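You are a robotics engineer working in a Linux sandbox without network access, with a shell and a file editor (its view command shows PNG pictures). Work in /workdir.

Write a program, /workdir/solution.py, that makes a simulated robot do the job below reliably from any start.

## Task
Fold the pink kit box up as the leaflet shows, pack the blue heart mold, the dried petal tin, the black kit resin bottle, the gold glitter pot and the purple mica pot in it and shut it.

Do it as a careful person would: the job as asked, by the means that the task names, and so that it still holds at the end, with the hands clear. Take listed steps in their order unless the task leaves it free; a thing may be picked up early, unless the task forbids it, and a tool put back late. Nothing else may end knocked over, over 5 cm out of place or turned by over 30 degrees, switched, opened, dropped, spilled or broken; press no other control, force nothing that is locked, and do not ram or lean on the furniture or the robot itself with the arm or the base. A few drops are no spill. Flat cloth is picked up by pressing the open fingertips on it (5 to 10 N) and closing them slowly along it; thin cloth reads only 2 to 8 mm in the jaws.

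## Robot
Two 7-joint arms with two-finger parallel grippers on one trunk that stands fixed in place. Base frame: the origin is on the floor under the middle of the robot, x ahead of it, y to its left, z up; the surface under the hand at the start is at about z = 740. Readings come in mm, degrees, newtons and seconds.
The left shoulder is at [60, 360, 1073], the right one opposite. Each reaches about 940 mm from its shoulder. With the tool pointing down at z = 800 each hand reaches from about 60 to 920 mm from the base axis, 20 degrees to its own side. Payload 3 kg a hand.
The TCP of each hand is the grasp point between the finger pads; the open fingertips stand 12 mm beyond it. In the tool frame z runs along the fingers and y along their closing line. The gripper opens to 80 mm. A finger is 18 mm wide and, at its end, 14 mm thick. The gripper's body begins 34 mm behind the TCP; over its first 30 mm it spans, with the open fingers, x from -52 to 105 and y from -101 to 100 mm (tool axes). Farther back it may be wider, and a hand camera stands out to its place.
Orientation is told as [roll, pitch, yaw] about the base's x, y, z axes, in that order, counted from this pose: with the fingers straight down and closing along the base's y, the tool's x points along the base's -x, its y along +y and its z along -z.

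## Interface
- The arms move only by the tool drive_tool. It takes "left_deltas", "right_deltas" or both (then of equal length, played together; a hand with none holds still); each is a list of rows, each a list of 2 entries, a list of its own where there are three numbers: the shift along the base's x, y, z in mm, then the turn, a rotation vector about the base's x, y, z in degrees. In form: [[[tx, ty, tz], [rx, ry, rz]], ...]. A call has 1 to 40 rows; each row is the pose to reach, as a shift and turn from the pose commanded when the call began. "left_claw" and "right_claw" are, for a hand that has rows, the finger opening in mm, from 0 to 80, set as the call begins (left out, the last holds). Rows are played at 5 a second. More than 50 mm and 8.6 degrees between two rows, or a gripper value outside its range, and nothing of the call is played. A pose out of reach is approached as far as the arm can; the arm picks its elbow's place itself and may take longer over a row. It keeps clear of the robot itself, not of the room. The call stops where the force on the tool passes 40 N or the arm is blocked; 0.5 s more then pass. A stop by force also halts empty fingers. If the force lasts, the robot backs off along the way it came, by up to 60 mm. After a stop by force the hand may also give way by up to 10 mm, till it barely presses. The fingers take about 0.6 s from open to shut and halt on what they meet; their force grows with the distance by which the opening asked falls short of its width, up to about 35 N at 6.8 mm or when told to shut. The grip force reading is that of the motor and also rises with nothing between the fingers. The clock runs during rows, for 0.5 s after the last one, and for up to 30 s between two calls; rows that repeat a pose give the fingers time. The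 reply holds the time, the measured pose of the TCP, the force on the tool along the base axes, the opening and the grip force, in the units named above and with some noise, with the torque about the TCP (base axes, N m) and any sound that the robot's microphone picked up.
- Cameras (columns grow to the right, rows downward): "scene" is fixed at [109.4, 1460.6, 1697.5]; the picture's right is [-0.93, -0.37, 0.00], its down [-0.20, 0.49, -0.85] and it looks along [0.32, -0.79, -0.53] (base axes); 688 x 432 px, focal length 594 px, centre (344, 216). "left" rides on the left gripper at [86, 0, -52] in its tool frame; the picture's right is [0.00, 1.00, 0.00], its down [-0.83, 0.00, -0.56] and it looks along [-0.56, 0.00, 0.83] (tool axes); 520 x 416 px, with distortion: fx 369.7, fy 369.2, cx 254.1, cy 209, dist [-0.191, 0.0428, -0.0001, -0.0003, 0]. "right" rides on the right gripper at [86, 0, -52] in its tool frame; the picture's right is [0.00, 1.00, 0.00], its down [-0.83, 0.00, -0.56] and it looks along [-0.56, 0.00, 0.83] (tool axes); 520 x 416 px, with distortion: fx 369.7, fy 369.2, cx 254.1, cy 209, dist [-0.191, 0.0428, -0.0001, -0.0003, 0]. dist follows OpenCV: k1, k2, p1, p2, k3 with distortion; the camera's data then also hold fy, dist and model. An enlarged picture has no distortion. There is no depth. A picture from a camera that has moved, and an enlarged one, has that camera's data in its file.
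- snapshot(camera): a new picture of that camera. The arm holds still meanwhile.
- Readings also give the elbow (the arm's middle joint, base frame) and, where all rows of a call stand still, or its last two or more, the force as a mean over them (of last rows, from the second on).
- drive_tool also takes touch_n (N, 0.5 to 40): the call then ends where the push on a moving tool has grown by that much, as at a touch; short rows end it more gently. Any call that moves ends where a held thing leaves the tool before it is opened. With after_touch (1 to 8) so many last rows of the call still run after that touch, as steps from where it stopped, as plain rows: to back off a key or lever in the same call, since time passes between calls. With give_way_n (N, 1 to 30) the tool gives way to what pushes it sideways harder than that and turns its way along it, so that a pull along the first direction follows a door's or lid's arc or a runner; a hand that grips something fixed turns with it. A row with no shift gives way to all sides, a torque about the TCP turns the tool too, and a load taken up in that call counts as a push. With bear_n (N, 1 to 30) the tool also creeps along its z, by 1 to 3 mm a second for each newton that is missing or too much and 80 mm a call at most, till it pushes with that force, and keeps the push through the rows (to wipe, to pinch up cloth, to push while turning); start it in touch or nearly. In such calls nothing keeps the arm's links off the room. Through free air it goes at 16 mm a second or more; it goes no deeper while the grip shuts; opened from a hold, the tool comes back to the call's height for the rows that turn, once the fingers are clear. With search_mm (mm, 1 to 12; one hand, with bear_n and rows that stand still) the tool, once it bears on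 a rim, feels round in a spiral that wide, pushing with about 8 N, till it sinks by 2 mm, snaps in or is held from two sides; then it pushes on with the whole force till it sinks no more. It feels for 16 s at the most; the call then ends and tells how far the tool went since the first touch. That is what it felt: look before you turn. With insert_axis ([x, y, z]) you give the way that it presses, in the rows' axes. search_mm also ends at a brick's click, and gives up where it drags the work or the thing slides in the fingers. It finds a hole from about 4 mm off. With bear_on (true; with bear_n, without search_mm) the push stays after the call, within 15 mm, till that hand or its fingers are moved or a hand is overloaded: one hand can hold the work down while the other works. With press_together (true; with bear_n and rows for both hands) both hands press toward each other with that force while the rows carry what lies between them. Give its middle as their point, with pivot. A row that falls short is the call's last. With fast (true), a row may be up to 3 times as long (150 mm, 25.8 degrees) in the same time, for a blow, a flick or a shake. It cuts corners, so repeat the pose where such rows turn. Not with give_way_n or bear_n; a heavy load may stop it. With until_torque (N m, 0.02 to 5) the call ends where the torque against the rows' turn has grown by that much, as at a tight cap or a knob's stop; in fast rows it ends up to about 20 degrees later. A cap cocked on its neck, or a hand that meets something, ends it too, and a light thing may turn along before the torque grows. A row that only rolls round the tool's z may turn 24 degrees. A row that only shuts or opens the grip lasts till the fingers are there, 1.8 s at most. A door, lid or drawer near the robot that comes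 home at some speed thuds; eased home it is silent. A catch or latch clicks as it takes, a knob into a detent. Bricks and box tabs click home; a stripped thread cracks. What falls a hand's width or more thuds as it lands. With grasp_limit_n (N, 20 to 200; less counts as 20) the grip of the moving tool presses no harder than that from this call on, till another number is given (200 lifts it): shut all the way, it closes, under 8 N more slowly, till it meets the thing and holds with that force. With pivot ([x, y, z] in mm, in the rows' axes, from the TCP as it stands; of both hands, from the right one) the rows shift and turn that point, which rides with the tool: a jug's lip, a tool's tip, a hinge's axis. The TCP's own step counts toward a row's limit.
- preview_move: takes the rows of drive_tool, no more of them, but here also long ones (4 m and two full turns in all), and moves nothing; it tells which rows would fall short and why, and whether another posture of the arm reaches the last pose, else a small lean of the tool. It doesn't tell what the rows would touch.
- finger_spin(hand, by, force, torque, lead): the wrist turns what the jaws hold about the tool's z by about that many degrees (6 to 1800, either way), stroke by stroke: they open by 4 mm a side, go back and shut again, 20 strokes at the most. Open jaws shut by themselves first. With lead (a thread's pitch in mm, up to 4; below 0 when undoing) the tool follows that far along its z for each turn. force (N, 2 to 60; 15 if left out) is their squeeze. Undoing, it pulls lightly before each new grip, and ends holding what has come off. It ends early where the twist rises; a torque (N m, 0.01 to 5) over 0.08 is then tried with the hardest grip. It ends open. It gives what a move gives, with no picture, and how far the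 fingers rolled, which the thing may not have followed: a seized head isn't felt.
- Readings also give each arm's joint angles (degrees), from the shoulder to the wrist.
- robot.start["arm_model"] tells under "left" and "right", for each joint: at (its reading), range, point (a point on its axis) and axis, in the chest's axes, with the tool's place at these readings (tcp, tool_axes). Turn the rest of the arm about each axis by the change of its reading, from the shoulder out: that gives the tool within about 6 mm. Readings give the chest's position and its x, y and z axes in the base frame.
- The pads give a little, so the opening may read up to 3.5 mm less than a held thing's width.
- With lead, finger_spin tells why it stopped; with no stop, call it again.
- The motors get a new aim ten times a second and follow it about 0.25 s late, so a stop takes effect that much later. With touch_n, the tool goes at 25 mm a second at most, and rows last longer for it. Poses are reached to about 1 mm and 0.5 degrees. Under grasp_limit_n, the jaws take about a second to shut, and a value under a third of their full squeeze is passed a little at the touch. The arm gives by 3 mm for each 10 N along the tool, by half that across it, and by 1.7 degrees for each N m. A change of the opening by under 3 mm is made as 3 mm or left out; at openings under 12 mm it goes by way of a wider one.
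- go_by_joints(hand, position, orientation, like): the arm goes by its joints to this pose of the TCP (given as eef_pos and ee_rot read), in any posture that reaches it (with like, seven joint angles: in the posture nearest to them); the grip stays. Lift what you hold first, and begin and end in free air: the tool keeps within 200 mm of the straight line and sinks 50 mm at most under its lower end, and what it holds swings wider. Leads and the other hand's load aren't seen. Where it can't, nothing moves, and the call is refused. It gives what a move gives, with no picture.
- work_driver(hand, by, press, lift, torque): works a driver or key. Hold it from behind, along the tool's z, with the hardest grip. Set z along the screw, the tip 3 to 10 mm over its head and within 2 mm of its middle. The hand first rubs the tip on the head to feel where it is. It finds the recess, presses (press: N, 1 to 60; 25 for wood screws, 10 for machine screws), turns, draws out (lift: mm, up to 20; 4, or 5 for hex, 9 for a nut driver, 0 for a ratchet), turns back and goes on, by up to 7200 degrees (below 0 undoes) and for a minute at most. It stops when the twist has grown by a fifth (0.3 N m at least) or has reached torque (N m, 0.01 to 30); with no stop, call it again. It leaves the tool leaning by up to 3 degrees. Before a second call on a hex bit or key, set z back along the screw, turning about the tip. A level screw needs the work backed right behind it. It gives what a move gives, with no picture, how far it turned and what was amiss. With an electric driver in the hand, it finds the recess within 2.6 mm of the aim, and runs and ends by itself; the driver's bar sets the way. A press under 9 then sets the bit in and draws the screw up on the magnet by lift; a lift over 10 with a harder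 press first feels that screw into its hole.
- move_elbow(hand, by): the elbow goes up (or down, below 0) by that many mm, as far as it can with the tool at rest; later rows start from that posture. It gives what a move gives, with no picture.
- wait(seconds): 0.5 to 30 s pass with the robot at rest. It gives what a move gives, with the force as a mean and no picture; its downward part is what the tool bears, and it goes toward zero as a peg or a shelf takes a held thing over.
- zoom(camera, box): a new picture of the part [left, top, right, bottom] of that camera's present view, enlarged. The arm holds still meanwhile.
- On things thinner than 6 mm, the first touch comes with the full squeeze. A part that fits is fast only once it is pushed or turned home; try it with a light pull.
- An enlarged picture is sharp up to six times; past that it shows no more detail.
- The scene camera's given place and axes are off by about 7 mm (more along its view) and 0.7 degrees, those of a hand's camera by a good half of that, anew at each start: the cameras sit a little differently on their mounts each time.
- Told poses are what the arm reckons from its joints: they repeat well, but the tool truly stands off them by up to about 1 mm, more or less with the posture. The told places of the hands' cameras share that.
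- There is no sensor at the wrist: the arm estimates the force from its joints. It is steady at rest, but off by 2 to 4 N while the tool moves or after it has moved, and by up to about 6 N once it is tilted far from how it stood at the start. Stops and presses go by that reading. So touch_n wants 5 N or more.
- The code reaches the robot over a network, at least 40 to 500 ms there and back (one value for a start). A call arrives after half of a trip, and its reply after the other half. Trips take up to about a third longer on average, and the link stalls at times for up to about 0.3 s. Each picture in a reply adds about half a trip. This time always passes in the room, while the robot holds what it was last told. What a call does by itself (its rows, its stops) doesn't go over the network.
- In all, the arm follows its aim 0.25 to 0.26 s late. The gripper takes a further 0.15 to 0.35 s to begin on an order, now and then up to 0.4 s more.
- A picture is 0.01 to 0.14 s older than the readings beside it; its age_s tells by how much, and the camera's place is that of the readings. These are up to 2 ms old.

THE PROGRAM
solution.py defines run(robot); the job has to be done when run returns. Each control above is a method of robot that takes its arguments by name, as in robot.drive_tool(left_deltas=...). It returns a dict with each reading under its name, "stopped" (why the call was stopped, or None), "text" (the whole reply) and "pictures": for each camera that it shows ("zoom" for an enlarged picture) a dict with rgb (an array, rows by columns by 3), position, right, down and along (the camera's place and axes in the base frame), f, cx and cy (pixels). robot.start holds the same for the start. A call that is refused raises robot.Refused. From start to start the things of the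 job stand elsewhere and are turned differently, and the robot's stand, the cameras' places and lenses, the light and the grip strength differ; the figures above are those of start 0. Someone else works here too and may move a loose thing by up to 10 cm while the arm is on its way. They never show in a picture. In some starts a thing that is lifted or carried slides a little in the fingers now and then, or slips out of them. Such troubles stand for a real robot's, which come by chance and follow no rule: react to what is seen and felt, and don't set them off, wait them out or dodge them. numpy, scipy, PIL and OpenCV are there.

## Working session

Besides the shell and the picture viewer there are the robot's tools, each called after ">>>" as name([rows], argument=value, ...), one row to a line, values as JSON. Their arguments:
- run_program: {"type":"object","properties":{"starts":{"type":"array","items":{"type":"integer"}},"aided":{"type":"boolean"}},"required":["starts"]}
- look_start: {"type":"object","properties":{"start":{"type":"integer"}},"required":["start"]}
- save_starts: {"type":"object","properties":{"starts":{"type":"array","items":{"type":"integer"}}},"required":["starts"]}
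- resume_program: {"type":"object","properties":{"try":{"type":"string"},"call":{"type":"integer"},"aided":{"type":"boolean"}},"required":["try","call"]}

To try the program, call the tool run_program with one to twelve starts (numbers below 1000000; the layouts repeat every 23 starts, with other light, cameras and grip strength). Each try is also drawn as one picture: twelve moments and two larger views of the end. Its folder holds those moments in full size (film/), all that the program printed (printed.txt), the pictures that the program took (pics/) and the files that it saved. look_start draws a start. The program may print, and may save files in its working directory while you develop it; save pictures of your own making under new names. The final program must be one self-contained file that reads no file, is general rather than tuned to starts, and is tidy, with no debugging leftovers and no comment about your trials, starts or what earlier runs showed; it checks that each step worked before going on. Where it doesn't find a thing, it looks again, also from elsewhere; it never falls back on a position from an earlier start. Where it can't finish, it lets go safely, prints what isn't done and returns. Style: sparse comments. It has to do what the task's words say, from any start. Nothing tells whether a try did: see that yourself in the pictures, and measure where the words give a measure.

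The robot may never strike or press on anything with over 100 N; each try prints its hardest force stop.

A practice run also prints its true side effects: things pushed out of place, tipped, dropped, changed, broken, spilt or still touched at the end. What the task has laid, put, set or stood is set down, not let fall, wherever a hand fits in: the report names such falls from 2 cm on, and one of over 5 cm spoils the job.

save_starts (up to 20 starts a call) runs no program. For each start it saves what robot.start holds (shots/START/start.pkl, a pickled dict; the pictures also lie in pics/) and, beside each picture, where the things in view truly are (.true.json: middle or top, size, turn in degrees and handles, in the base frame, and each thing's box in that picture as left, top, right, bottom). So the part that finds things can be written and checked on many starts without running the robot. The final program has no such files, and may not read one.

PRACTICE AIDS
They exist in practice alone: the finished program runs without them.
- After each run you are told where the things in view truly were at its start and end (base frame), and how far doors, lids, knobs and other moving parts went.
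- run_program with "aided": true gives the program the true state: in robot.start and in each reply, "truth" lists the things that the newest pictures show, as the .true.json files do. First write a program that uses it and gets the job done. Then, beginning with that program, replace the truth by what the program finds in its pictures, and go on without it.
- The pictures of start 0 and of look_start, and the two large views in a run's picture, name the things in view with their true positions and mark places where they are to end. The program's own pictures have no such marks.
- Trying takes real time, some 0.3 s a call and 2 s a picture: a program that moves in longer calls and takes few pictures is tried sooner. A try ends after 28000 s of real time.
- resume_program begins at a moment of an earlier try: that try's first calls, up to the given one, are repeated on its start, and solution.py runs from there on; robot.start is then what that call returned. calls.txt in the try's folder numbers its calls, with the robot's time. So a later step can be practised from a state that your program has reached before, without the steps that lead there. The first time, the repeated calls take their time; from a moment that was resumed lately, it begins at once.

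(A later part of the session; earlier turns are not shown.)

>>> run_program(starts=[32,35,24,46,50,53,58,61,65,72], aided=true)

```text
start 32: the program ran to its end; ended at 757 s after 324 calls; force stops 0; side effects: none; picture: runs/065_start32/film.png
truly, at the start (base frame, mm): pink kit box middle [670.0, 193.0, 741.0], turned 31.0 degrees; blue heart mold middle [800.0, -147.0, 757.0], turned -68.0 degrees; pink kit box inside top [669.0, 195.0, 743.0], turned 31.0 degrees; dried petal tin middle [685.0, -206.0, 757.0], turned -60.0 degrees; black kit resin bottle middle [757.0, -74.0, 758.0], turned -59.0 degrees; gold glitter pot middle [677.0, -115.0, 759.0], turned -53.0 degrees; purple mica pot middle [604.0, -159.0, 759.0], turned -71.0 degrees; pink kit box left back ear middle [511.0, 229.0, 741.0], turned to 0.0 degrees (shut 90.0, open 0.0); pink kit box left side middle [569.0, 133.0, 741.0], turned to 0.0 degrees (shut 90.0, open 0.0); pink kit box back wall middle [612.0, 291.0, 741.0], turned to -0.0 degrees (shut 90.0, open 0.0); kit goods board middle [700.0, -150.0, 744.0], turned -63.0 degrees; pink kit box left lid wing middle [463.0, 331.0, 741.0], turned to 0.0 degrees (shut 90.0, open 0.0); pink kit box lid middle [557.0, 383.0, 741.0], turned to -0.0 degrees (shut 90.0, open 0.0); pink kit box left front ear middle [627.0, 36.0, 741.0], turned to -0.0 degrees (shut 90.0, open 0.0); pink kit box front wall middle [728.0, 96.0, 741.0], turned to -0.0 degrees (shut 90.0, open 0.0); pink kit box right back ear middle [714.0, 350.0, 741.0], turned to 0.0 degrees (shut 90.0, open 0.0)
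truly, at the end (base frame, mm): pink kit box middle [606.0, 86.0, 741.0], turned -9.0 degrees; pink kit box wall top middle [593.0, 3.0, 795.0], turned to 89.2 degrees (shut 90.0, open 0.0); pink kit box front wall middle [593.0, 0.0, 768.0], turned to 89.5 degrees (shut 90.0, open 0.0); pink kit box lid flap middle [594.0, 12.0, 772.0], turned to 87.1 degrees (shut 90.0, open 0.0); pink kit box inner wall middle [594.0, 7.0, 768.0], turned to 90.0 degrees (shut 90.0, open 0.0); pink kit box back wall middle [619.0, 173.0, 768.0], turned to 87.6 degrees (shut 90.0, open 0.0); pink kit box left lid wing middle [522.0, 102.0, 774.0], turned to 94.3 degrees (shut 90.0, open 0.0); pink kit box lid middle [607.0, 93.0, 794.0], turned to 92.6 degrees (shut 90.0, open 0.0); pink kit box left side middle [515.0, 100.0, 768.0], turned to 89.3 degrees (shut 90.0, open 0.0); kit goods board middle [701.0, -150.0, 744.0], turned -63.0 degrees; pink kit box right side middle [696.0, 72.0, 768.0], turned to 89.6 degrees (shut 90.0, open 0.0)
truly, parts that move: pink kit box left back ear turns from 90 (shut) to 0 (open) degrees: 0 at the start, -72.7 to 171.1 on the way, 89.5 at the end; pink kit box left side turns from 90 (shut) to 0 (open) degrees: 0 at the start, 0 to 159.4 on the way, 89.3 at the end; pink kit box back wall turns from 90 (shut) to 0 (open) degrees: -0 at the start, -0.3 to 90.5 on the way, 87.6 at the end; pink kit box left lid wing turns from 90 (shut) to 0 (open) degrees: 0 at the start, 0 to 172 on the way, 94.3 at the end; pink kit box lid turns from 90 (shut) to 0 (open) degrees: -0 at the start, -0.8 to 92.6 on the way, 92.6 at the end; pink kit box left front ear turns from 90 (shut) to 0 (open) degrees: -0 at the start, -72.8 to 157.5 on the way,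 89.6 at the end; pink kit box front wall turns from 90 (shut) to 0 (open) degrees: -0 at the start, -0 to 90.5 on the way, 89.5 at the end; pink kit box right back ear turns from 90 (shut) to 0 (open) degrees: 0 at the start, -73.3 to 171.5 on the way, 89.5 at the end

start 35: the program ran to its end; ended at 623 s after 271 calls; force stops 0; side effects: none; picture: runs/065_start35/film.png
truly, at the start (base frame, mm): pink kit box middle [617.0, 198.0, 741.0], turned -15.0 degrees; blue heart mold middle [748.0, -191.0, 757.0], turned -96.0 degrees; pink kit box inside top [618.0, 200.0, 743.0], turned -15.0 degrees; dried petal tin middle [618.0, -190.0, 757.0], turned -88.0 degrees; black kit resin bottle middle [744.0, -106.0, 758.0], turned -87.0 degrees; gold glitter pot middle [654.0, -105.0, 759.0], turned -81.0 degrees; purple mica pot middle [569.0, -110.0, 759.0], turned -99.0 degrees; pink kit box left back ear middle [533.0, 337.0, 741.0], turned to 0.0 degrees (shut 90.0, open 0.0); pink kit box back wall middle [647.0, 308.0, 741.0], turned to -0.0 degrees (shut 90.0, open 0.0); pink kit box left side middle [503.0, 229.0, 741.0], turned to -0.0 degrees (shut 90.0, open 0.0); pink kit box left lid wing middle [572.0, 443.0, 741.0], turned to 0.0 degrees (shut 90.0, open 0.0); pink kit box lid middle [675.0, 412.0, 741.0], turned to 0.0 degrees (shut 90.0, open 0.0); pink kit box right back ear middle [761.0, 276.0, 741.0], turned to 0.0 degrees (shut 90.0, open 0.0); pink kit box right side middle [732.0, 168.0, 741.0], turned to 0.0 degrees (shut 90.0, open 0.0); pink kit box left front ear middle [474.0, 120.0, 741.0], turned to -0.0 degrees (shut 90.0, open 0.0); pink kit box front wall middle [588.0, 89.0, 741.0], turned to -0.0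 degrees (shut 90.0, open 0.0)
truly, at the end (base frame, mm): pink kit box middle [611.0, 83.0, 741.0], turned -9.0 degrees; pink kit box wall top middle [599.0, 1.0, 795.0], turned to 87.4 degrees (shut 90.0, open 0.0); pink kit box front wall middle [598.0, -2.0, 768.0], turned to 89.5 degrees (shut 90.0, open 0.0); pink kit box lid flap middle [600.0, 9.0, 771.0], turned to 87.0 degrees (shut 90.0, open 0.0); pink kit box inner wall middle [599.0, 5.0, 769.0], turned to 91.8 degrees (shut 90.0, open 0.0); pink kit box back wall middle [624.0, 170.0, 768.0], turned to 87.7 degrees (shut 90.0, open 0.0); pink kit box left lid wing middle [527.0, 100.0, 773.0], turned to 93.3 degrees (shut 90.0, open 0.0); pink kit box left side middle [520.0, 97.0, 768.0], turned to 89.3 degrees (shut 90.0, open 0.0); pink kit box lid middle [612.0, 90.0, 794.0], turned to 92.7 degrees (shut 90.0, open 0.0); kit goods board middle [659.0, -147.0, 744.0], turned -91.0 degrees; pink kit box right side middle [702.0, 70.0, 768.0], turned to 89.3 degrees (shut 90.0, open 0.0); kit box leaflet middle [998.0, 192.0, 873.0], turned -96.0 degrees
truly, parts that move: pink kit box left back ear turns from 90 (shut) to 0 (open) degrees: 0 at the start, -74.8 to 172 on the way, 89.6 at the end; pink kit box back wall turns from 90 (shut) to 0 (open) degrees: -0 at the start, -0.6 to 90.5 on the way, 87.7 at the end; pink kit box left side turns from 90 (shut) to 0 (open) degrees: -0 at the start, -0 to 160 on the way, 89.3 at the end; pink kit box left lid wing turns from 90 (shut) to 0 (open) degrees: 0 at the start, 0 to 172 on the way, 93.3 at the end; pink kit box lid turns from 90 (shut) to 0 (open) degrees: 0 at the start, -0.8 to 92.7 on the way, 92.7 at the end; pink kit box right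 back ear turns from 90 (shut) to 0 (open) degrees: 0 at the start, -73.3 to 172 on the way, 89.6 at the end; pink kit box right side turns from 90 (shut) to 0 (open) degrees: 0 at the start, 0 to 159.6 on the way, 89.3 at the end; pink kit box left front ear turns from 90 (shut) to 0 (open) degrees: -0 at the start, -74.9 to 158.9 on the way, 89.6 at the end

start 24: the program ran to its end; ended at 629 s after 272 calls; force stops 1, the hardest at 40 N; side effects: none; picture: runs/065_start24/film.png
truly, at the start (base frame, mm): pink kit box middle [666.0, 219.0, 741.0], turned -22.0 degrees; blue heart mold middle [776.0, -189.0, 757.0], turned -96.0 degrees; pink kit box inside top [667.0, 221.0, 743.0], turned -22.0 degrees; dried petal tin middle [646.0, -187.0, 757.0], turned -88.0 degrees; black kit resin bottle middle [772.0, -104.0, 758.0], turned -87.0 degrees; gold glitter pot middle [682.0, -102.0, 759.0], turned -81.0 degrees; purple mica pot middle [597.0, -107.0, 759.0], turned -99.0 degrees; pink kit box left side middle [557.0, 264.0, 741.0], turned to 0.0 degrees (shut 90.0, open 0.0); pink kit box left front ear middle [514.0, 160.0, 741.0], turned to -0.0 degrees (shut 90.0, open 0.0); pink kit box front wall middle [623.0, 114.0, 741.0], turned to -0.0 degrees (shut 90.0, open 0.0); pink kit box left back ear middle [600.0, 368.0, 741.0], turned to 0.0 degrees (shut 90.0, open 0.0); pink kit box wall top middle [612.0, 87.0, 741.0], turned to -0.0 degrees (shut 90.0, open 0.0); pink kit box back wall middle [709.0, 324.0, 741.0], turned to -0.0 degrees (shut 90.0, open 0.0); pink kit box inner wall middle [601.0, 59.0, 741.0], turned to -0.0 degrees (shut 90.0, open 0.0); pink kit box right side middle [776.0, 174.0, 741.0],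 turned to 0.0 degrees (shut 90.0, open 0.0); kit goods board middle [687.0, -145.0, 744.0], turned -91.0 degrees
truly, at the end (base frame, mm): pink kit box middle [606.0, 84.0, 741.0], turned -8.0 degrees; pink kit box wall top middle [595.0, 1.0, 795.0], turned to 89.6 degrees (shut 90.0, open 0.0); pink kit box front wall middle [595.0, -2.0, 768.0], turned to 89.5 degrees (shut 90.0, open 0.0); pink kit box lid flap middle [596.0, 9.0, 771.0], turned to 87.0 degrees (shut 90.0, open 0.0); pink kit box inner wall middle [595.0, 5.0, 768.0], turned to 89.6 degrees (shut 90.0, open 0.0); pink kit box back wall middle [619.0, 171.0, 768.0], turned to 87.7 degrees (shut 90.0, open 0.0); pink kit box left lid wing middle [522.0, 100.0, 773.0], turned to 94.0 degrees (shut 90.0, open 0.0); pink kit box left side middle [516.0, 97.0, 768.0], turned to 89.4 degrees (shut 90.0, open 0.0); pink kit box lid middle [607.0, 91.0, 794.0], turned to 92.8 degrees (shut 90.0, open 0.0); kit goods board middle [687.0, -145.0, 744.0], turned -91.0 degrees; pink kit box right lid wing middle [691.0, 76.0, 773.0], turned to 94.8 degrees (shut 90.0, open 0.0); pink kit box right side middle [697.0, 71.0, 768.0], turned to 89.3 degrees (shut 90.0, open 0.0)
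truly, parts that move: pink kit box left side turns from 90 (shut) to 0 (open) degrees: 0 at the start, 0 to 160.1 on the way, 89.4 at the end; pink kit box left front ear turns from 90 (shut) to 0 (open) degrees: -0 at the start, -75.4 to 157.3 on the way, 89.6 at the end; pink kit box front wall turns from 90 (shut) to 0 (open) degrees: -0 at the start, -0 to 90.5 on the way, 89.5 at the end; pink kit box left back ear turns from 90 (shut) to 0 (open) degrees: 0 at the start, -75.4 to 172 on the way, 89.5 at the end; pink kit box wall top turns from 90 (shut) to 0 (open) degrees: -0 at the start, -0 to 133.7 on the way, 89.6 at the end; pink kit box back wall turns from 90 (shut) to 0 (open) degrees: -0 at the start, -0.4 to 90.5 on the way, 87.7 at the end; pink kit box inner wall turns from 90 (shut) to 0 (open) degrees: -0 at the start, -0.2 to 105.2 on the way, 89.6 at the end; pink kit box right side turns from 90 (shut) to 0 (open) degrees: 0 at the start, 0 to 159.7 on the way, 89.3 at the end

start 46: the program ran to its end; ended at 806 s after 322 calls; force stops 5, the hardest at 43 N; side effects: none; picture: runs/065_start46/film.png
truly, at the start (base frame, mm): pink kit box middle [615.0, 173.0, 741.0], turned 0.0 degrees; blue heart mold middle [748.0, -193.0, 757.0], turned -93.0 degrees; pink kit box inside top [614.0, 175.0, 743.0], turned 0.0 degrees; dried petal tin middle [618.0, -197.0, 757.0], turned -85.0 degrees; black kit resin bottle middle [740.0, -108.0, 758.0], turned -84.0 degrees; gold glitter pot middle [650.0, -111.0, 759.0], turned -78.0 degrees; purple mica pot middle [566.0, -120.0, 759.0], turned -96.0 degrees; pink kit box back wall middle [614.0, 286.0, 741.0], turned to -0.0 degrees (shut 90.0, open 0.0);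 pink kit box left back ear middle [496.0, 285.0, 741.0], turned to 0.0 degrees (shut 90.0, open 0.0); pink kit box left side middle [496.0, 173.0, 741.0], turned to -0.0 degrees (shut 90.0, open 0.0); pink kit box lid middle [614.0, 394.0, 741.0], turned to 0.0 degrees (shut 90.0, open 0.0); pink kit box right back ear middle [732.0, 286.0, 741.0], turned to 0.0 degrees (shut 90.0, open 0.0); pink kit box left lid wing middle [506.0, 397.0, 741.0], turned to 0.0 degrees (shut 90.0, open 0.0); pink kit box right side middle [733.0, 173.0, 741.0], turned to 0.0 degrees (shut 90.0, open 0.0); kit goods board middle [657.0, -153.0, 744.0], turned -88.0 degrees; pink kit box right lid wing middle [721.0, 398.0, 741.0], turned to 0.0 degrees (shut 90.0, open 0.0)
truly, at the end (base frame, mm): pink kit box middle [606.0, 90.0, 741.0], turned -9.0 degrees; pink kit box wall top middle [594.0, 8.0, 795.0], turned to 86.8 degrees (shut 90.0, open 0.0); pink kit box front wall middle [593.0, 4.0, 768.0], turned to 89.5 degrees (shut 90.0, open 0.0); pink kit box lid flap middle [595.0, 16.0, 771.0], turned to 87.0 degrees (shut 90.0, open 0.0); pink kit box inner wall middle [594.0, 11.0, 769.0], turned to 92.5 degrees (shut 90.0, open 0.0); pink kit box back wall middle [619.0, 177.0, 768.0], turned to 87.7 degrees (shut 90.0, open 0.0); pink kit box left lid wing middle [523.0, 107.0, 773.0], turned to 94.9 degrees (shut 90.0, open 0.0); pink kit box left side middle [515.0, 104.0, 768.0], turned to 89.3 degrees (shut 90.0, open 0.0); pink kit box lid middle [607.0, 97.0, 794.0], turned to 92.7 degrees (shut 90.0, open 0.0); kit goods board middle [657.0, -153.0, 744.0], turned -88.0 degrees; pink kit box right lid wing middle [691.0, 81.0, 773.0], turned to 95.7 degrees (shut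 90.0, open 0.0); pink kit box right side middle [697.0, 76.0, 768.0], turned to 89.3 degrees (shut 90.0, open 0.0)
truly, parts that move: pink kit box back wall turns from 90 (shut) to 0 (open) degrees: -0 at the start, -0.4 to 90.5 on the way, 87.7 at the end; pink kit box left back ear turns from 90 (shut) to 0 (open) degrees: 0 at the start, -73.9 to 172 on the way, 89.6 at the end; pink kit box left side turns from 90 (shut) to 0 (open) degrees: -0 at the start, -0 to 159.7 on the way, 89.3 at the end; pink kit box lid turns from 90 (shut) to 0 (open) degrees: 0 at the start, -1.2 to 92.7 on the way, 92.7 at the end; pink kit box right back ear turns from 90 (shut) to 0 (open) degrees: 0 at the start, -73.6 to 172 on the way, 89.6 at the end; pink kit box left lid wing turns from 90 (shut) to 0 (open) degrees: 0 at the start, 0 to 172 on the way, 94.9 at the end; pink kit box right side turns from 90 (shut) to 0 (open) degrees: 0 at the start, 0 to 159.5 on the way, 89.3 at the end; pink kit box right lid wing turns from 90 (shut) to 0 (open) degrees: 0 at the start, 0 to 172 on the way, 95.7 at the end
Stopped while raising a side wall: stopped in row 12 (right hand): the force on the tool passed its limit at 40 N (the readings are from after the stop); the commanded pose is now the measured one
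Stopped while raising a side wall: stopped in row 15 (left hand): the force on the tool passed its limit at 43 N (the readings are from after the stop); the commanded pose is now the measured one
Stopped while raising a side wall: stopped in row 14 (left hand): the force on the tool passed its limit at 42 N (the readings are from after the stop); the commanded pose is now the measured one
Stopped while raising a side wall: stopped in row 14 (left hand): the force on the tool passed its limit at 42 N (the readings are from after the stop); the commanded pose is now the measured one
Stopped while shutting the lid: stopped in row 13 (right hand): the force on the tool passed its limit at 40 N (the readings are from after the stop); the commanded pose is now the measured one

start 50: the program ran to its end; ended at 650 s after 271 calls; force stops 0; side effects: none; picture: runs/065_start50/film.png
truly, at the start (base frame, mm): pink kit box middle [676.0, 185.0, 741.0], turned -9.0 degrees; blue heart mold middle [780.0, -215.0, 757.0], turned -106.0 degrees; pink kit box inside top [676.0, 187.0, 743.0], turned -9.0 degrees; dried petal tin middle [652.0, -191.0, 757.0], turned -98.0 degrees; black kit resin bottle middle [791.0, -130.0, 758.0], turned -97.0 degrees; gold glitter pot middle [703.0, -114.0, 759.0], turned -91.0 degrees; purple mica pot middle [618.0, -104.0, 759.0], turned -109.0 degrees; pink kit box left side middle [559.0, 204.0, 741.0], turned to 0.0 degrees (shut 90.0, open 0.0); pink kit box left front ear middle [541.0, 93.0, 741.0], turned to -0.0 degrees (shut 90.0, open 0.0); pink kit box left back ear middle [577.0, 315.0, 741.0], turned to 0.0 degrees (shut 90.0, open 0.0); pink kit box front wall middle [657.0, 74.0, 741.0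], turned to -0.0 degrees (shut 90.0, open 0.0); pink kit box back wall middle [694.0, 297.0, 741.0], turned to -0.0 degrees (shut 90.0, open 0.0); pink kit box wall top middle [653.0, 44.0, 741.0], turned to -0.0 degrees (shut 90.0, open 0.0); pink kit box inner wall middle [648.0, 15.0, 741.0], turned to -0.0 degrees (shut 90.0, open 0.0); pink kit box right side middle [792.0, 166.0, 741.0], turned to 0.0 degrees (shut 90.0, open 0.0); pink kit box right front ear middle [774.0, 55.0, 741.0], turned to -0.0 degrees (shut 90.0, open 0.0)
truly, at the end (base frame, mm): pink kit box middle [608.0, 85.0, 741.0], turned -8.0 degrees; pink kit box wall top middle [597.0, 2.0, 795.0], turned to 88.0 degrees (shut 90.0, open 0.0); pink kit box front wall middle [596.0, -1.0, 768.0], turned to 89.5 degrees (shut 90.0, open 0.0); pink kit box lid flap middle [598.0, 10.0, 771.0], turned to 86.9 degrees (shut 90.0, open 0.0); pink kit box inner wall middle [597.0, 6.0, 769.0], turned to 91.2 degrees (shut 90.0, open 0.0); pink kit box back wall middle [620.0, 171.0, 768.0], turned to 87.7 degrees (shut 90.0, open 0.0); pink kit box left lid wing middle [524.0, 100.0, 773.0], turned to 94.0 degrees (shut 90.0, open 0.0); pink kit box left side middle [517.0, 97.0, 768.0], turned to 89.4 degrees (shut 90.0, open 0.0); pink kit box lid middle [609.0, 92.0, 794.0], turned to 92.9 degrees (shut 90.0, open 0.0); kit goods board middle [700.0, -156.0, 744.0], turned -101.0 degrees; pink kit box right side middle [699.0, 72.0, 768.0], turned to 89.4 degrees (shut 90.0, open 0.0)
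truly, parts that move: pink kit box left side turns from 90 (shut) to 0 (open) degrees: 0 at the start, 0 to 159.5 on the way, 89.4 at the end; pink kit box left front ear turns from 90 (shut) to 0 (open) degrees: -0 at the start, -73.1 to 157.6 on the way, 89.6 at the end; pink kit box left back ear turns from 90 (shut) to 0 (open) degrees: 0 at the start, -73.1 to 171.8 on the way, 89.5 at the end; pink kit box front wall turns from 90 (shut) to 0 (open) degrees: -0 at the start, -0 to 90.5 on the way, 89.5 at the end; pink kit box back wall turns from 90 (shut) to 0 (open) degrees: -0 at the start, -0.4 to 90.5 on the way, 87.7 at the end; pink kit box wall top turns from 90 (shut) to 0 (open) degrees: -0 at the start, -0 to 135.3 on the way, 88 at the end; pink kit box inner wall turns from 90 (shut) to 0 (open) degrees: -0 at the start, -3.4 to 109 on the way, 91.2 at the end; pink kit box right side turns from 90 (shut) to 0 (open) degrees: 0 at the start, 0 to 158.9 on the way, 89.4 at the end

start 53: the program ran to its end; ended at 685 s after 269 calls; force stops 1, the hardest at 40 N; side effects: none; picture: runs/065_start53/film.png
truly, at the start (base frame, mm): pink kit box middle [624.0, 202.0, 741.0], turned 15.0 degrees; blue heart mold middle [760.0, -177.0, 757.0], turned -88.0 degrees; pink kit box inside top [624.0, 204.0, 743.0], turned 15.0 degrees; dried petal tin middle [631.0, -192.0, 757.0], turned -80.0 degrees; black kit resin bottle middle [745.0, -93.0, 758.0], turned -79.0 degrees; gold glitter pot middle [656.0, -104.0, 759.0], turned -73.0 degrees; purple mica pot middle [572.0, -119.0, 759.0], turned -91.0 degrees; pink kit box back wall middle [595.0, 312.0, 741.0], turned to -0.0 degrees (shut 90.0, open 0.0); pink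 kit box right side middle [738.0, 233.0, 741.0], turned to -0.0 degrees (shut 90.0, open 0.0); pink kit box right back ear middle [709.0, 342.0, 741.0], turned to 0.0 degrees (shut 90.0, open 0.0); pink kit box left side middle [510.0, 172.0, 741.0], turned to 0.0 degrees (shut 90.0, open 0.0); pink kit box left back ear middle [481.0, 281.0, 741.0], turned to 0.0 degrees (shut 90.0, open 0.0); pink kit box front wall middle [653.0, 93.0, 741.0], turned to -0.0 degrees (shut 90.0, open 0.0); pink kit box lid middle [567.0, 416.0, 741.0], turned to -0.0 degrees (shut 90.0, open 0.0); pink kit box right front ear middle [767.0, 124.0, 741.0], turned to -0.0 degrees (shut 90.0, open 0.0); pink kit box right lid wing middle [670.0, 447.0, 741.0], turned to 0.0 degrees (shut 90.0, open 0.0)
truly, at the end (base frame, mm): pink kit box middle [609.0, 83.0, 741.0], turned -8.0 degrees; pink kit box wall top middle [598.0, 0.0, 795.0], turned to 88.7 degrees (shut 90.0, open 0.0); pink kit box front wall middle [597.0, -3.0, 768.0], turned to 89.5 degrees (shut 90.0, open 0.0); pink kit box lid flap middle [599.0, 9.0, 772.0], turned to 87.2 degrees (shut 90.0, open 0.0); pink kit box inner wall middle [598.0, 4.0, 769.0], turned to 90.6 degrees (shut 90.0, open 0.0); pink kit box back wall middle [620.0, 170.0, 768.0], turned to 87.6 degrees (shut 90.0, open 0.0); pink kit box left lid wing middle [525.0, 98.0, 774.0], turned to 95.0 degrees (shut 90.0, open 0.0); pink kit box left side middle [518.0, 95.0, 768.0], turned to 89.8 degrees (shut 90.0, open 0.0); pink kit box lid middle [610.0, 90.0, 794.0], turned to 92.5 degrees (shut 90.0, open 0.0); kit goods board middle [665.0, -145.0, 744.0], turned -83.0 degrees; pink kit box right side middle [700.0, 71.0, 768.0], turned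 to 89.8 degrees (shut 90.0, open 0.0); kit box leaflet middle [997.0, 186.0, 873.0], turned -97.0 degrees
truly, parts that move: pink kit box back wall turns from 90 (shut) to 0 (open) degrees: -0 at the start, -0.4 to 90.5 on the way, 87.6 at the end; pink kit box right side turns from 90 (shut) to 0 (open) degrees: -0 at the start, -0 to 159.5 on the way, 89.8 at the end; pink kit box right back ear turns from 90 (shut) to 0 (open) degrees: 0 at the start, -73.1 to 170.3 on the way, 89.5 at the end; pink kit box left side turns from 90 (shut) to 0 (open) degrees: 0 at the start, 0 to 159.5 on the way, 89.8 at the end; pink kit box left back ear turns from 90 (shut) to 0 (open) degrees: 0 at the start, -73 to 172 on the way, 89.5 at the end; pink kit box front wall turns from 90 (shut) to 0 (open) degrees: -0 at the start, -0 to 90.5 on the way, 89.5 at the end; pink kit box lid turns from 90 (shut) to 0 (open) degrees: -0 at the start, -0.8 to 92.5 on the way, 92.5 at the end; pink kit box right front ear turns from 90 (shut) to 0 (open) degrees: -0 at the start, -73.1 to 155.9 on the way, 89.6 at the end

start 58: the program ran to its end; ended at 698 s after 277 calls; force stops 0; side effects: none; picture: runs/065_start58/film.png
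truly, at the start (base frame, mm): pink kit box middle [617.0, 198.0, 741.0], turned -15.0 degrees; blue heart mold middle [748.0, -191.0, 757.0], turned -96.0 degrees; pink kit box inside top [618.0, 200.0, 743.0], turned -15.0 degrees; dried petal tin middle [618.0, -190.0, 757.0], turned -88.0 degrees; black kit resin bottle middle [744.0, -106.0, 758.0], turned -87.0 degrees; gold glitter pot middle [654.0, -105.0, 759.0], turned -81.0 degrees; purple mica pot middle [569.0, -110.0, 759.0], turned -99.0 degrees; pink kit box left front ear middle [474.0, 120.0, 741.0], turned to -0.0 degrees (shut 90.0, open 0.0); pink kit box left side middle [503.0, 229.0, 741.0], turned to -0.0 degrees (shut 90.0, open 0.0); pink kit box front wall middle [588.0, 89.0, 741.0], turned to -0.0 degrees (shut 90.0, open 0.0); pink kit box wall top middle [580.0, 60.0, 741.0], turned to -0.0 degrees (shut 90.0, open 0.0); pink kit box inner wall middle [573.0, 31.0, 741.0], turned to -0.0 degrees (shut 90.0, open 0.0); kit goods board middle [659.0, -147.0, 744.0], turned -91.0 degrees; pink kit box left back ear middle [533.0, 337.0, 741.0], turned to 0.0 degrees (shut 90.0, open 0.0); pink kit box back wall middle [647.0, 308.0, 741.0], turned to -0.0 degrees (shut 90.0, open 0.0); pink kit box right front ear middle [702.0, 59.0, 741.0], turned to -0.0 degrees (shut 90.0, open 0.0)
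truly, at the end (base frame, mm): pink kit box middle [604.0, 84.0, 741.0], turned -8.0 degrees; pink kit box wall top middle [593.0, 1.0, 795.0], turned to 86.7 degrees (shut 90.0, open 0.0); pink kit box front wall middle [592.0, -2.0, 768.0], turned to 89.5 degrees (shut 90.0, open 0.0); pink kit box inner wall middle [593.0, 5.0, 769.0], turned to 92.5 degrees (shut 90.0, open 0.0); pink kit box lid flap middle [594.0, 9.0, 770.0], turned to 86.8 degrees (shut 90.0, open 0.0); pink kit box back wall middle [616.0, 171.0, 768.0], turned to 87.7 degrees (shut 90.0, open 0.0); pink kit box left lid wing middle [520.0, 100.0, 773.0], turned to 95.1 degrees (shut 90.0, open 0.0); pink kit box left side middle [513.0, 97.0, 768.0], turned to 89.4 degrees (shut 90.0, open 0.0); pink kit box lid middle [605.0, 91.0, 793.0], turned to 93.0 degrees (shut 90.0, open 0.0); kit goods board middle [659.0, -147.0, 744.0], turned -91.0 degrees; pink kit box right lid wing middle [689.0, 76.0, 773.0], turned to 96.0 degrees (shut 90.0, open 0.0); pink kit box right side middle [695.0, 71.0, 768.0], turned to 89.4 degrees (shut 90.0, open 0.0); kit box leaflet middle [998.0, 192.0, 873.0], turned -96.0 degrees
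truly, parts that move: pink kit box left front ear turns from 90 (shut) to 0 (open) degrees: -0 at the start, -74.5 to 157.6 on the way, 89.6 at the end; pink kit box left side turns from 90 (shut) to 0 (open) degrees: -0 at the start, -0 to 159.8 on the way, 89.4 at the end; pink kit box front wall turns from 90 (shut) to 0 (open) degrees: -0 at the start, -0 to 90.5 on the way, 89.5 at the end; pink kit box wall top turns from 90 (shut) to 0 (open) degrees: -0 at the start, -0 to 135 on the way, 86.7 at the end; pink kit box inner wall turns from 90 (shut) to 0 (open) degrees: -0 at the start, -1.3 to 103.9 on the way, 92.5 at the end; pink kit box left back ear turns from 90 (shut) to 0 (open) degrees: 0 at the start, -74.4 to 172 on the way, 89.6 at the end; pink kit box back wall turns from 90 (shut) to 0 (open) degrees: -0 at the start, -0.7 to 90.5 on the way, 87.7 at the end; pink kit box right front ear turns from 90 (shut) to 0 (open) degrees: -0 at the start, -72.3 to 156.6 on the way, 89.6 at the end

start 61: the program ran to its end; ended at 661 s after 270 calls; force stops 0; side effects: none; picture: runs/065_start61/film.png
truly, at the start (base frame, mm): pink kit box middle [708.0, 176.0, 741.0], turned 5.0 degrees; blue heart mold middle [757.0, -206.0, 757.0], turned -105.0 degrees; pink kit box inside top [708.0, 178.0, 743.0], turned 5.0 degrees; dried petal tin middle [628.0, -184.0, 757.0], turned -97.0 degrees; black kit resin bottle middle [766.0, -121.0, 758.0], turned -96.0 degrees; gold glitter pot middle [677.0, -106.0, 759.0], turned -90.0 degrees; purple mica pot middle [592.0, -98.0, 759.0], turned -108.0 degrees; pink kit box left side middle [590.0, 165.0, 741.0], turned to 0.0 degrees (shut 90.0, open 0.0); pink kit box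 left back ear middle [580.0, 277.0, 741.0], turned to 0.0 degrees (shut 90.0, open 0.0); pink kit box back wall middle [697.0, 289.0, 741.0], turned to -0.0 degrees (shut 90.0, open 0.0); pink kit box left front ear middle [601.0, 53.0, 741.0], turned to -0.0 degrees (shut 90.0, open 0.0); pink kit box left lid wing middle [579.0, 389.0, 741.0], turned to 0.0 degrees (shut 90.0, open 0.0); pink kit box front wall middle [718.0, 63.0, 741.0], turned to -0.0 degrees (shut 90.0, open 0.0); pink kit box lid middle [687.0, 396.0, 741.0], turned to 0.0 degrees (shut 90.0, open 0.0); kit goods board middle [675.0, -148.0, 744.0], turned -100.0 degrees; pink kit box wall top middle [721.0, 33.0, 741.0], turned to -0.0 degrees (shut 90.0, open 0.0)
truly, at the end (base frame, mm): pink kit box middle [608.0, 85.0, 741.0], turned -9.0 degrees; pink kit box wall top middle [596.0, 2.0, 795.0], turned to 89.5 degrees (shut 90.0, open 0.0); pink kit box front wall middle [595.0, -1.0, 768.0], turned to 89.5 degrees (shut 90.0, open 0.0); pink kit box lid flap middle [597.0, 11.0, 771.0], turned to 87.1 degrees (shut 90.0, open 0.0); pink kit box inner wall middle [597.0, 6.0, 768.0], turned to 89.7 degrees (shut 90.0, open 0.0); pink kit box back wall middle [621.0, 172.0, 768.0], turned to 87.7 degrees (shut 90.0, open 0.0); pink kit box left lid wing middle [524.0, 102.0, 773.0], turned to 94.0 degrees (shut 90.0, open 0.0); pink kit box lid middle [609.0, 92.0, 794.0], turned to 92.7 degrees (shut 90.0, open 0.0); pink kit box left side middle [518.0, 99.0, 768.0], turned to 89.3 degrees (shut 90.0, open 0.0); kit goods board middle [675.0, -148.0, 744.0], turned -100.0 degrees; pink kit box right side middle [699.0, 71.0, 768.0], turned to 89.3 degrees (shut 90.0, open 0.0)
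truly, parts that move: pink kit box left side turns from 90 (shut) to 0 (open) degrees: 0 at the start, 0 to 159.8 on the way, 89.3 at the end; pink kit box left back ear turns from 90 (shut) to 0 (open) degrees: 0 at the start, -73.8 to 171.6 on the way, 89.5 at the end; pink kit box back wall turns from 90 (shut) to 0 (open) degrees: -0 at the start, -0.2 to 90.5 on the way, 87.7 at the end; pink kit box left front ear turns from 90 (shut) to 0 (open) degrees: -0 at the start, -73.9 to 157.6 on the way, 89.6 at the end; pink kit box left lid wing turns from 90 (shut) to 0 (open) degrees: 0 at the start, 0 to 172 on the way, 94 at the end; pink kit box front wall turns from 90 (shut) to 0 (open) degrees: -0 at the start, -0 to 90.5 on the way, 89.5 at the end; pink kit box lid turns from 90 (shut) to 0 (open) degrees: 0 at the start, -0.9 to 92.7 on the way, 92.7 at the end; pink kit box wall top turns from 90 (shut) to 0 (open) degrees: -0 at the start, -0 to 133.9 on the way, 89.5 at the end

start 65: the program ran to its end; ended at 655 s after 269 calls; force stops 0; side effects: none; picture: runs/065_start65/film.png
truly, at the start (base frame, mm): pink kit box middle [628.0, 176.0, 741.0], turned 35.0 degrees; blue heart mold middle [774.0, -175.0, 757.0], turned -82.0 degrees; pink kit box inside top [628.0, 178.0, 743.0], turned 35.0 degrees; dried petal tin middle [647.0, -203.0, 757.0], turned -74.0 degrees; black kit resin bottle middle [750.0, -93.0, 758.0], turned -73.0 degrees; gold glitter pot middle [662.0, -113.0, 759.0], turned -67.0 degrees; purple mica pot middle [581.0, -137.0, 759.0], turned -85.0 degrees; pink kit box back wall middle [564.0, 270.0, 741.0], turned to -0.0 degrees (shut 90.0, open 0.0); pink kit box right back ear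 middle [662.0, 336.0, 741.0], turned to 0.0 degrees (shut 90.0, open 0.0); pink kit box right side middle [726.0, 244.0, 741.0], turned to -0.0 degrees (shut 90.0, open 0.0); pink kit box lid middle [503.0, 358.0, 741.0], turned to 0.0 degrees (shut 90.0, open 0.0); pink kit box left back ear middle [467.0, 202.0, 741.0], turned to 0.0 degrees (shut 90.0, open 0.0); pink kit box right lid wing middle [589.0, 423.0, 741.0], turned to 0.0 degrees (shut 90.0, open 0.0); kit goods board middle [676.0, -153.0, 744.0], turned -77.0 degrees; pink kit box left side middle [531.0, 109.0, 741.0], turned to 0.0 degrees (shut 90.0, open 0.0); pink kit box left lid wing middle [412.0, 300.0, 741.0], turned to 0.0 degrees (shut 90.0, open 0.0)
truly, at the end (base frame, mm): pink kit box middle [605.0, 85.0, 741.0], turned -9.0 degrees; pink kit box wall top middle [593.0, 2.0, 795.0], turned to 89.4 degrees (shut 90.0, open 0.0); pink kit box front wall middle [592.0, -1.0, 768.0], turned to 89.5 degrees (shut 90.0, open 0.0); pink kit box lid flap middle [594.0, 11.0, 772.0], turned to 87.1 degrees (shut 90.0, open 0.0); pink kit box inner wall middle [593.0, 6.0, 768.0], turned to 89.8 degrees (shut 90.0, open 0.0); pink kit box back wall middle [619.0, 172.0, 768.0], turned to 87.6 degrees (shut 90.0, open 0.0); pink kit box left lid wing middle [521.0, 102.0, 773.0], turned to 94.0 degrees (shut 90.0, open 0.0); pink kit box lid middle [607.0, 92.0, 794.0], turned to 92.6 degrees (shut 90.0, open 0.0); pink kit box left side middle [515.0, 99.0, 768.0], turned to 89.3 degrees (shut 90.0, open 0.0); kit goods board middle [676.0, -153.0, 744.0], turned -77.0 degrees; pink kit box right side middle [696.0, 71.0, 768.0], turned to 89.4 degrees (shut 90.0, open 0.0); kit box leaflet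 middle [1001.0, 218.0, 873.0], turned -74.0 degrees
truly, parts that move: pink kit box back wall turns from 90 (shut) to 0 (open) degrees: -0 at the start, -0.3 to 90.5 on the way, 87.6 at the end; pink kit box right back ear turns from 90 (shut) to 0 (open) degrees: 0 at the start, -72.2 to 171.5 on the way, 89.5 at the end; pink kit box right side turns from 90 (shut) to 0 (open) degrees: -0 at the start, -0 to 159.2 on the way, 89.4 at the end; pink kit box lid turns from 90 (shut) to 0 (open) degrees: 0 at the start, -0.8 to 92.6 on the way, 92.6 at the end; pink kit box left back ear turns from 90 (shut) to 0 (open) degrees: 0 at the start, -74.1 to 172 on the way, 89.5 at the end; pink kit box right lid wing turns from 90 (shut) to 0 (open) degrees: 0 at the start, 0 to 172 on the way, 95.2 at the end; pink kit box left side turns from 90 (shut) to 0 (open) degrees: 0 at the start, 0 to 159.9 on the way, 89.3 at the end; pink kit box left lid wing turns from 90 (shut) to 0 (open) degrees: 0 at the start, 0 to 172 on the way, 94 at the end

start 72: the program ran to its end; ended at 727 s after 300 calls; force stops 1, the hardest at 46 N; side effects: none; picture: runs/065_start72/film.png
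truly, at the start (base frame, mm): pink kit box middle [605.0, 142.0, 741.0], turned 5.0 degrees; blue heart mold middle [798.0, -180.0, 757.0], turned -86.0 degrees; pink kit box inside top [605.0, 144.0, 743.0], turned 5.0 degrees; dried petal tin middle [670.0, -201.0, 757.0], turned -78.0 degrees; black kit resin bottle middle [779.0, -97.0, 758.0], turned -77.0 degrees; gold glitter pot middle [691.0, -112.0, 759.0], turned -71.0 degrees; purple mica pot middle [608.0, -132.0, 759.0], turned -89.0 degrees; pink kit box back wall middle [595.0, 255.0, 741.0], turned to -0.0 degrees (shut 90.0, open 0.0); pink kit box left back ear middle [477.0, 243.0, 741.0], turned to 0.0 degrees (shut 90.0, open 0.0); pink kit box left side middle [487.0, 131.0, 741.0], turned to -0.0 degrees (shut 90.0, open 0.0); pink kit box lid middle [585.0, 363.0, 741.0], turned to 0.0 degrees (shut 90.0, open 0.0); pink kit box left lid wing middle [477.0, 356.0, 741.0], turned to 0.0 degrees (shut 90.0, open 0.0); pink kit box right back ear middle [712.0, 265.0, 741.0], turned to 0.0 degrees (shut 90.0, open 0.0); pink kit box right side middle [723.0, 153.0, 741.0], turned to 0.0 degrees (shut 90.0, open 0.0); pink kit box right lid wing middle [691.0, 376.0, 741.0], turned to 0.0 degrees (shut 90.0, open 0.0); pink kit box front wall middle [616.0, 30.0, 741.0], turned to -0.0 degrees (shut 90.0, open 0.0)
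truly, at the end (base frame, mm): pink kit box middle [608.0, 82.0, 741.0], turned -6.0 degrees; pink kit box wall top middle [598.0, -1.0, 795.0], turned to 85.0 degrees (shut 90.0, open 0.0); pink kit box front wall middle [598.0, -4.0, 768.0], turned to 89.5 degrees (shut 90.0, open 0.0); pink kit box lid flap middle [599.0, 8.0, 772.0], turned to 87.3 degrees (shut 90.0, open 0.0); pink kit box inner wall middle [599.0, 3.0, 769.0], turned to 94.2 degrees (shut 90.0, open 0.0); pink kit box back wall middle [617.0, 170.0, 768.0], turned to 87.6 degrees (shut 90.0, open 0.0); pink kit box left lid wing middle [523.0, 95.0, 774.0], turned to 94.3 degrees (shut 90.0, open 0.0); pink kit box left side middle [516.0, 92.0, 768.0], turned to 89.3 degrees (shut 90.0, open 0.0); pink kit box lid middle [608.0, 89.0, 794.0], turned to 92.5 degrees (shut 90.0, open 0.0); kit goods board middle [703.0, -152.0, 744.0], turned -81.0 degrees; pink kit box right side middle [699.0, 72.0, 768.0], turned to 89.3 degrees (shut 90.0, open 0.0)
truly, parts that move: pink kit box back wall turns from 90 (shut) to 0 (open) degrees: -0 at the start, -0.4 to 90.5 on the way, 87.6 at the end; pink kit box left back ear turns from 90 (shut) to 0 (open) degrees: 0 at the start, -76.4 to 172 on the way, 89.5 at the end; pink kit box left side turns from 90 (shut) to 0 (open) degrees: -0 at the start, -0 to 160.5 on the way, 89.3 at the end; pink kit box lid turns from 90 (shut) to 0 (open) degrees: 0 at the start, -0.8 to 92.5 on the way, 92.5 at the end; pink kit box left lid wing turns from 90 (shut) to 0 (open) degrees: 0 at the start, 0 to 172 on the way, 94.3 at the end; pink kit box right back ear turns from 90 (shut) to 0 (open) degrees: 0 at the start, -73 to 172 on the way, 89.5 at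 the end; pink kit box right side turns from 90 (shut) to 0 (open) degrees: 0 at the start, 0 to 159.5 on the way, 89.3 at the end; pink kit box right lid wing turns from 90 (shut) to 0 (open) degrees: 0 at the start, 0 to 172 on the way, 95.1 at the end
Stopped while latching the inner wall: stopped in row 3 (right hand): the force on the tool passed its limit at 46 N (the readings are from after the stop); the commanded pose is now the measured one
```

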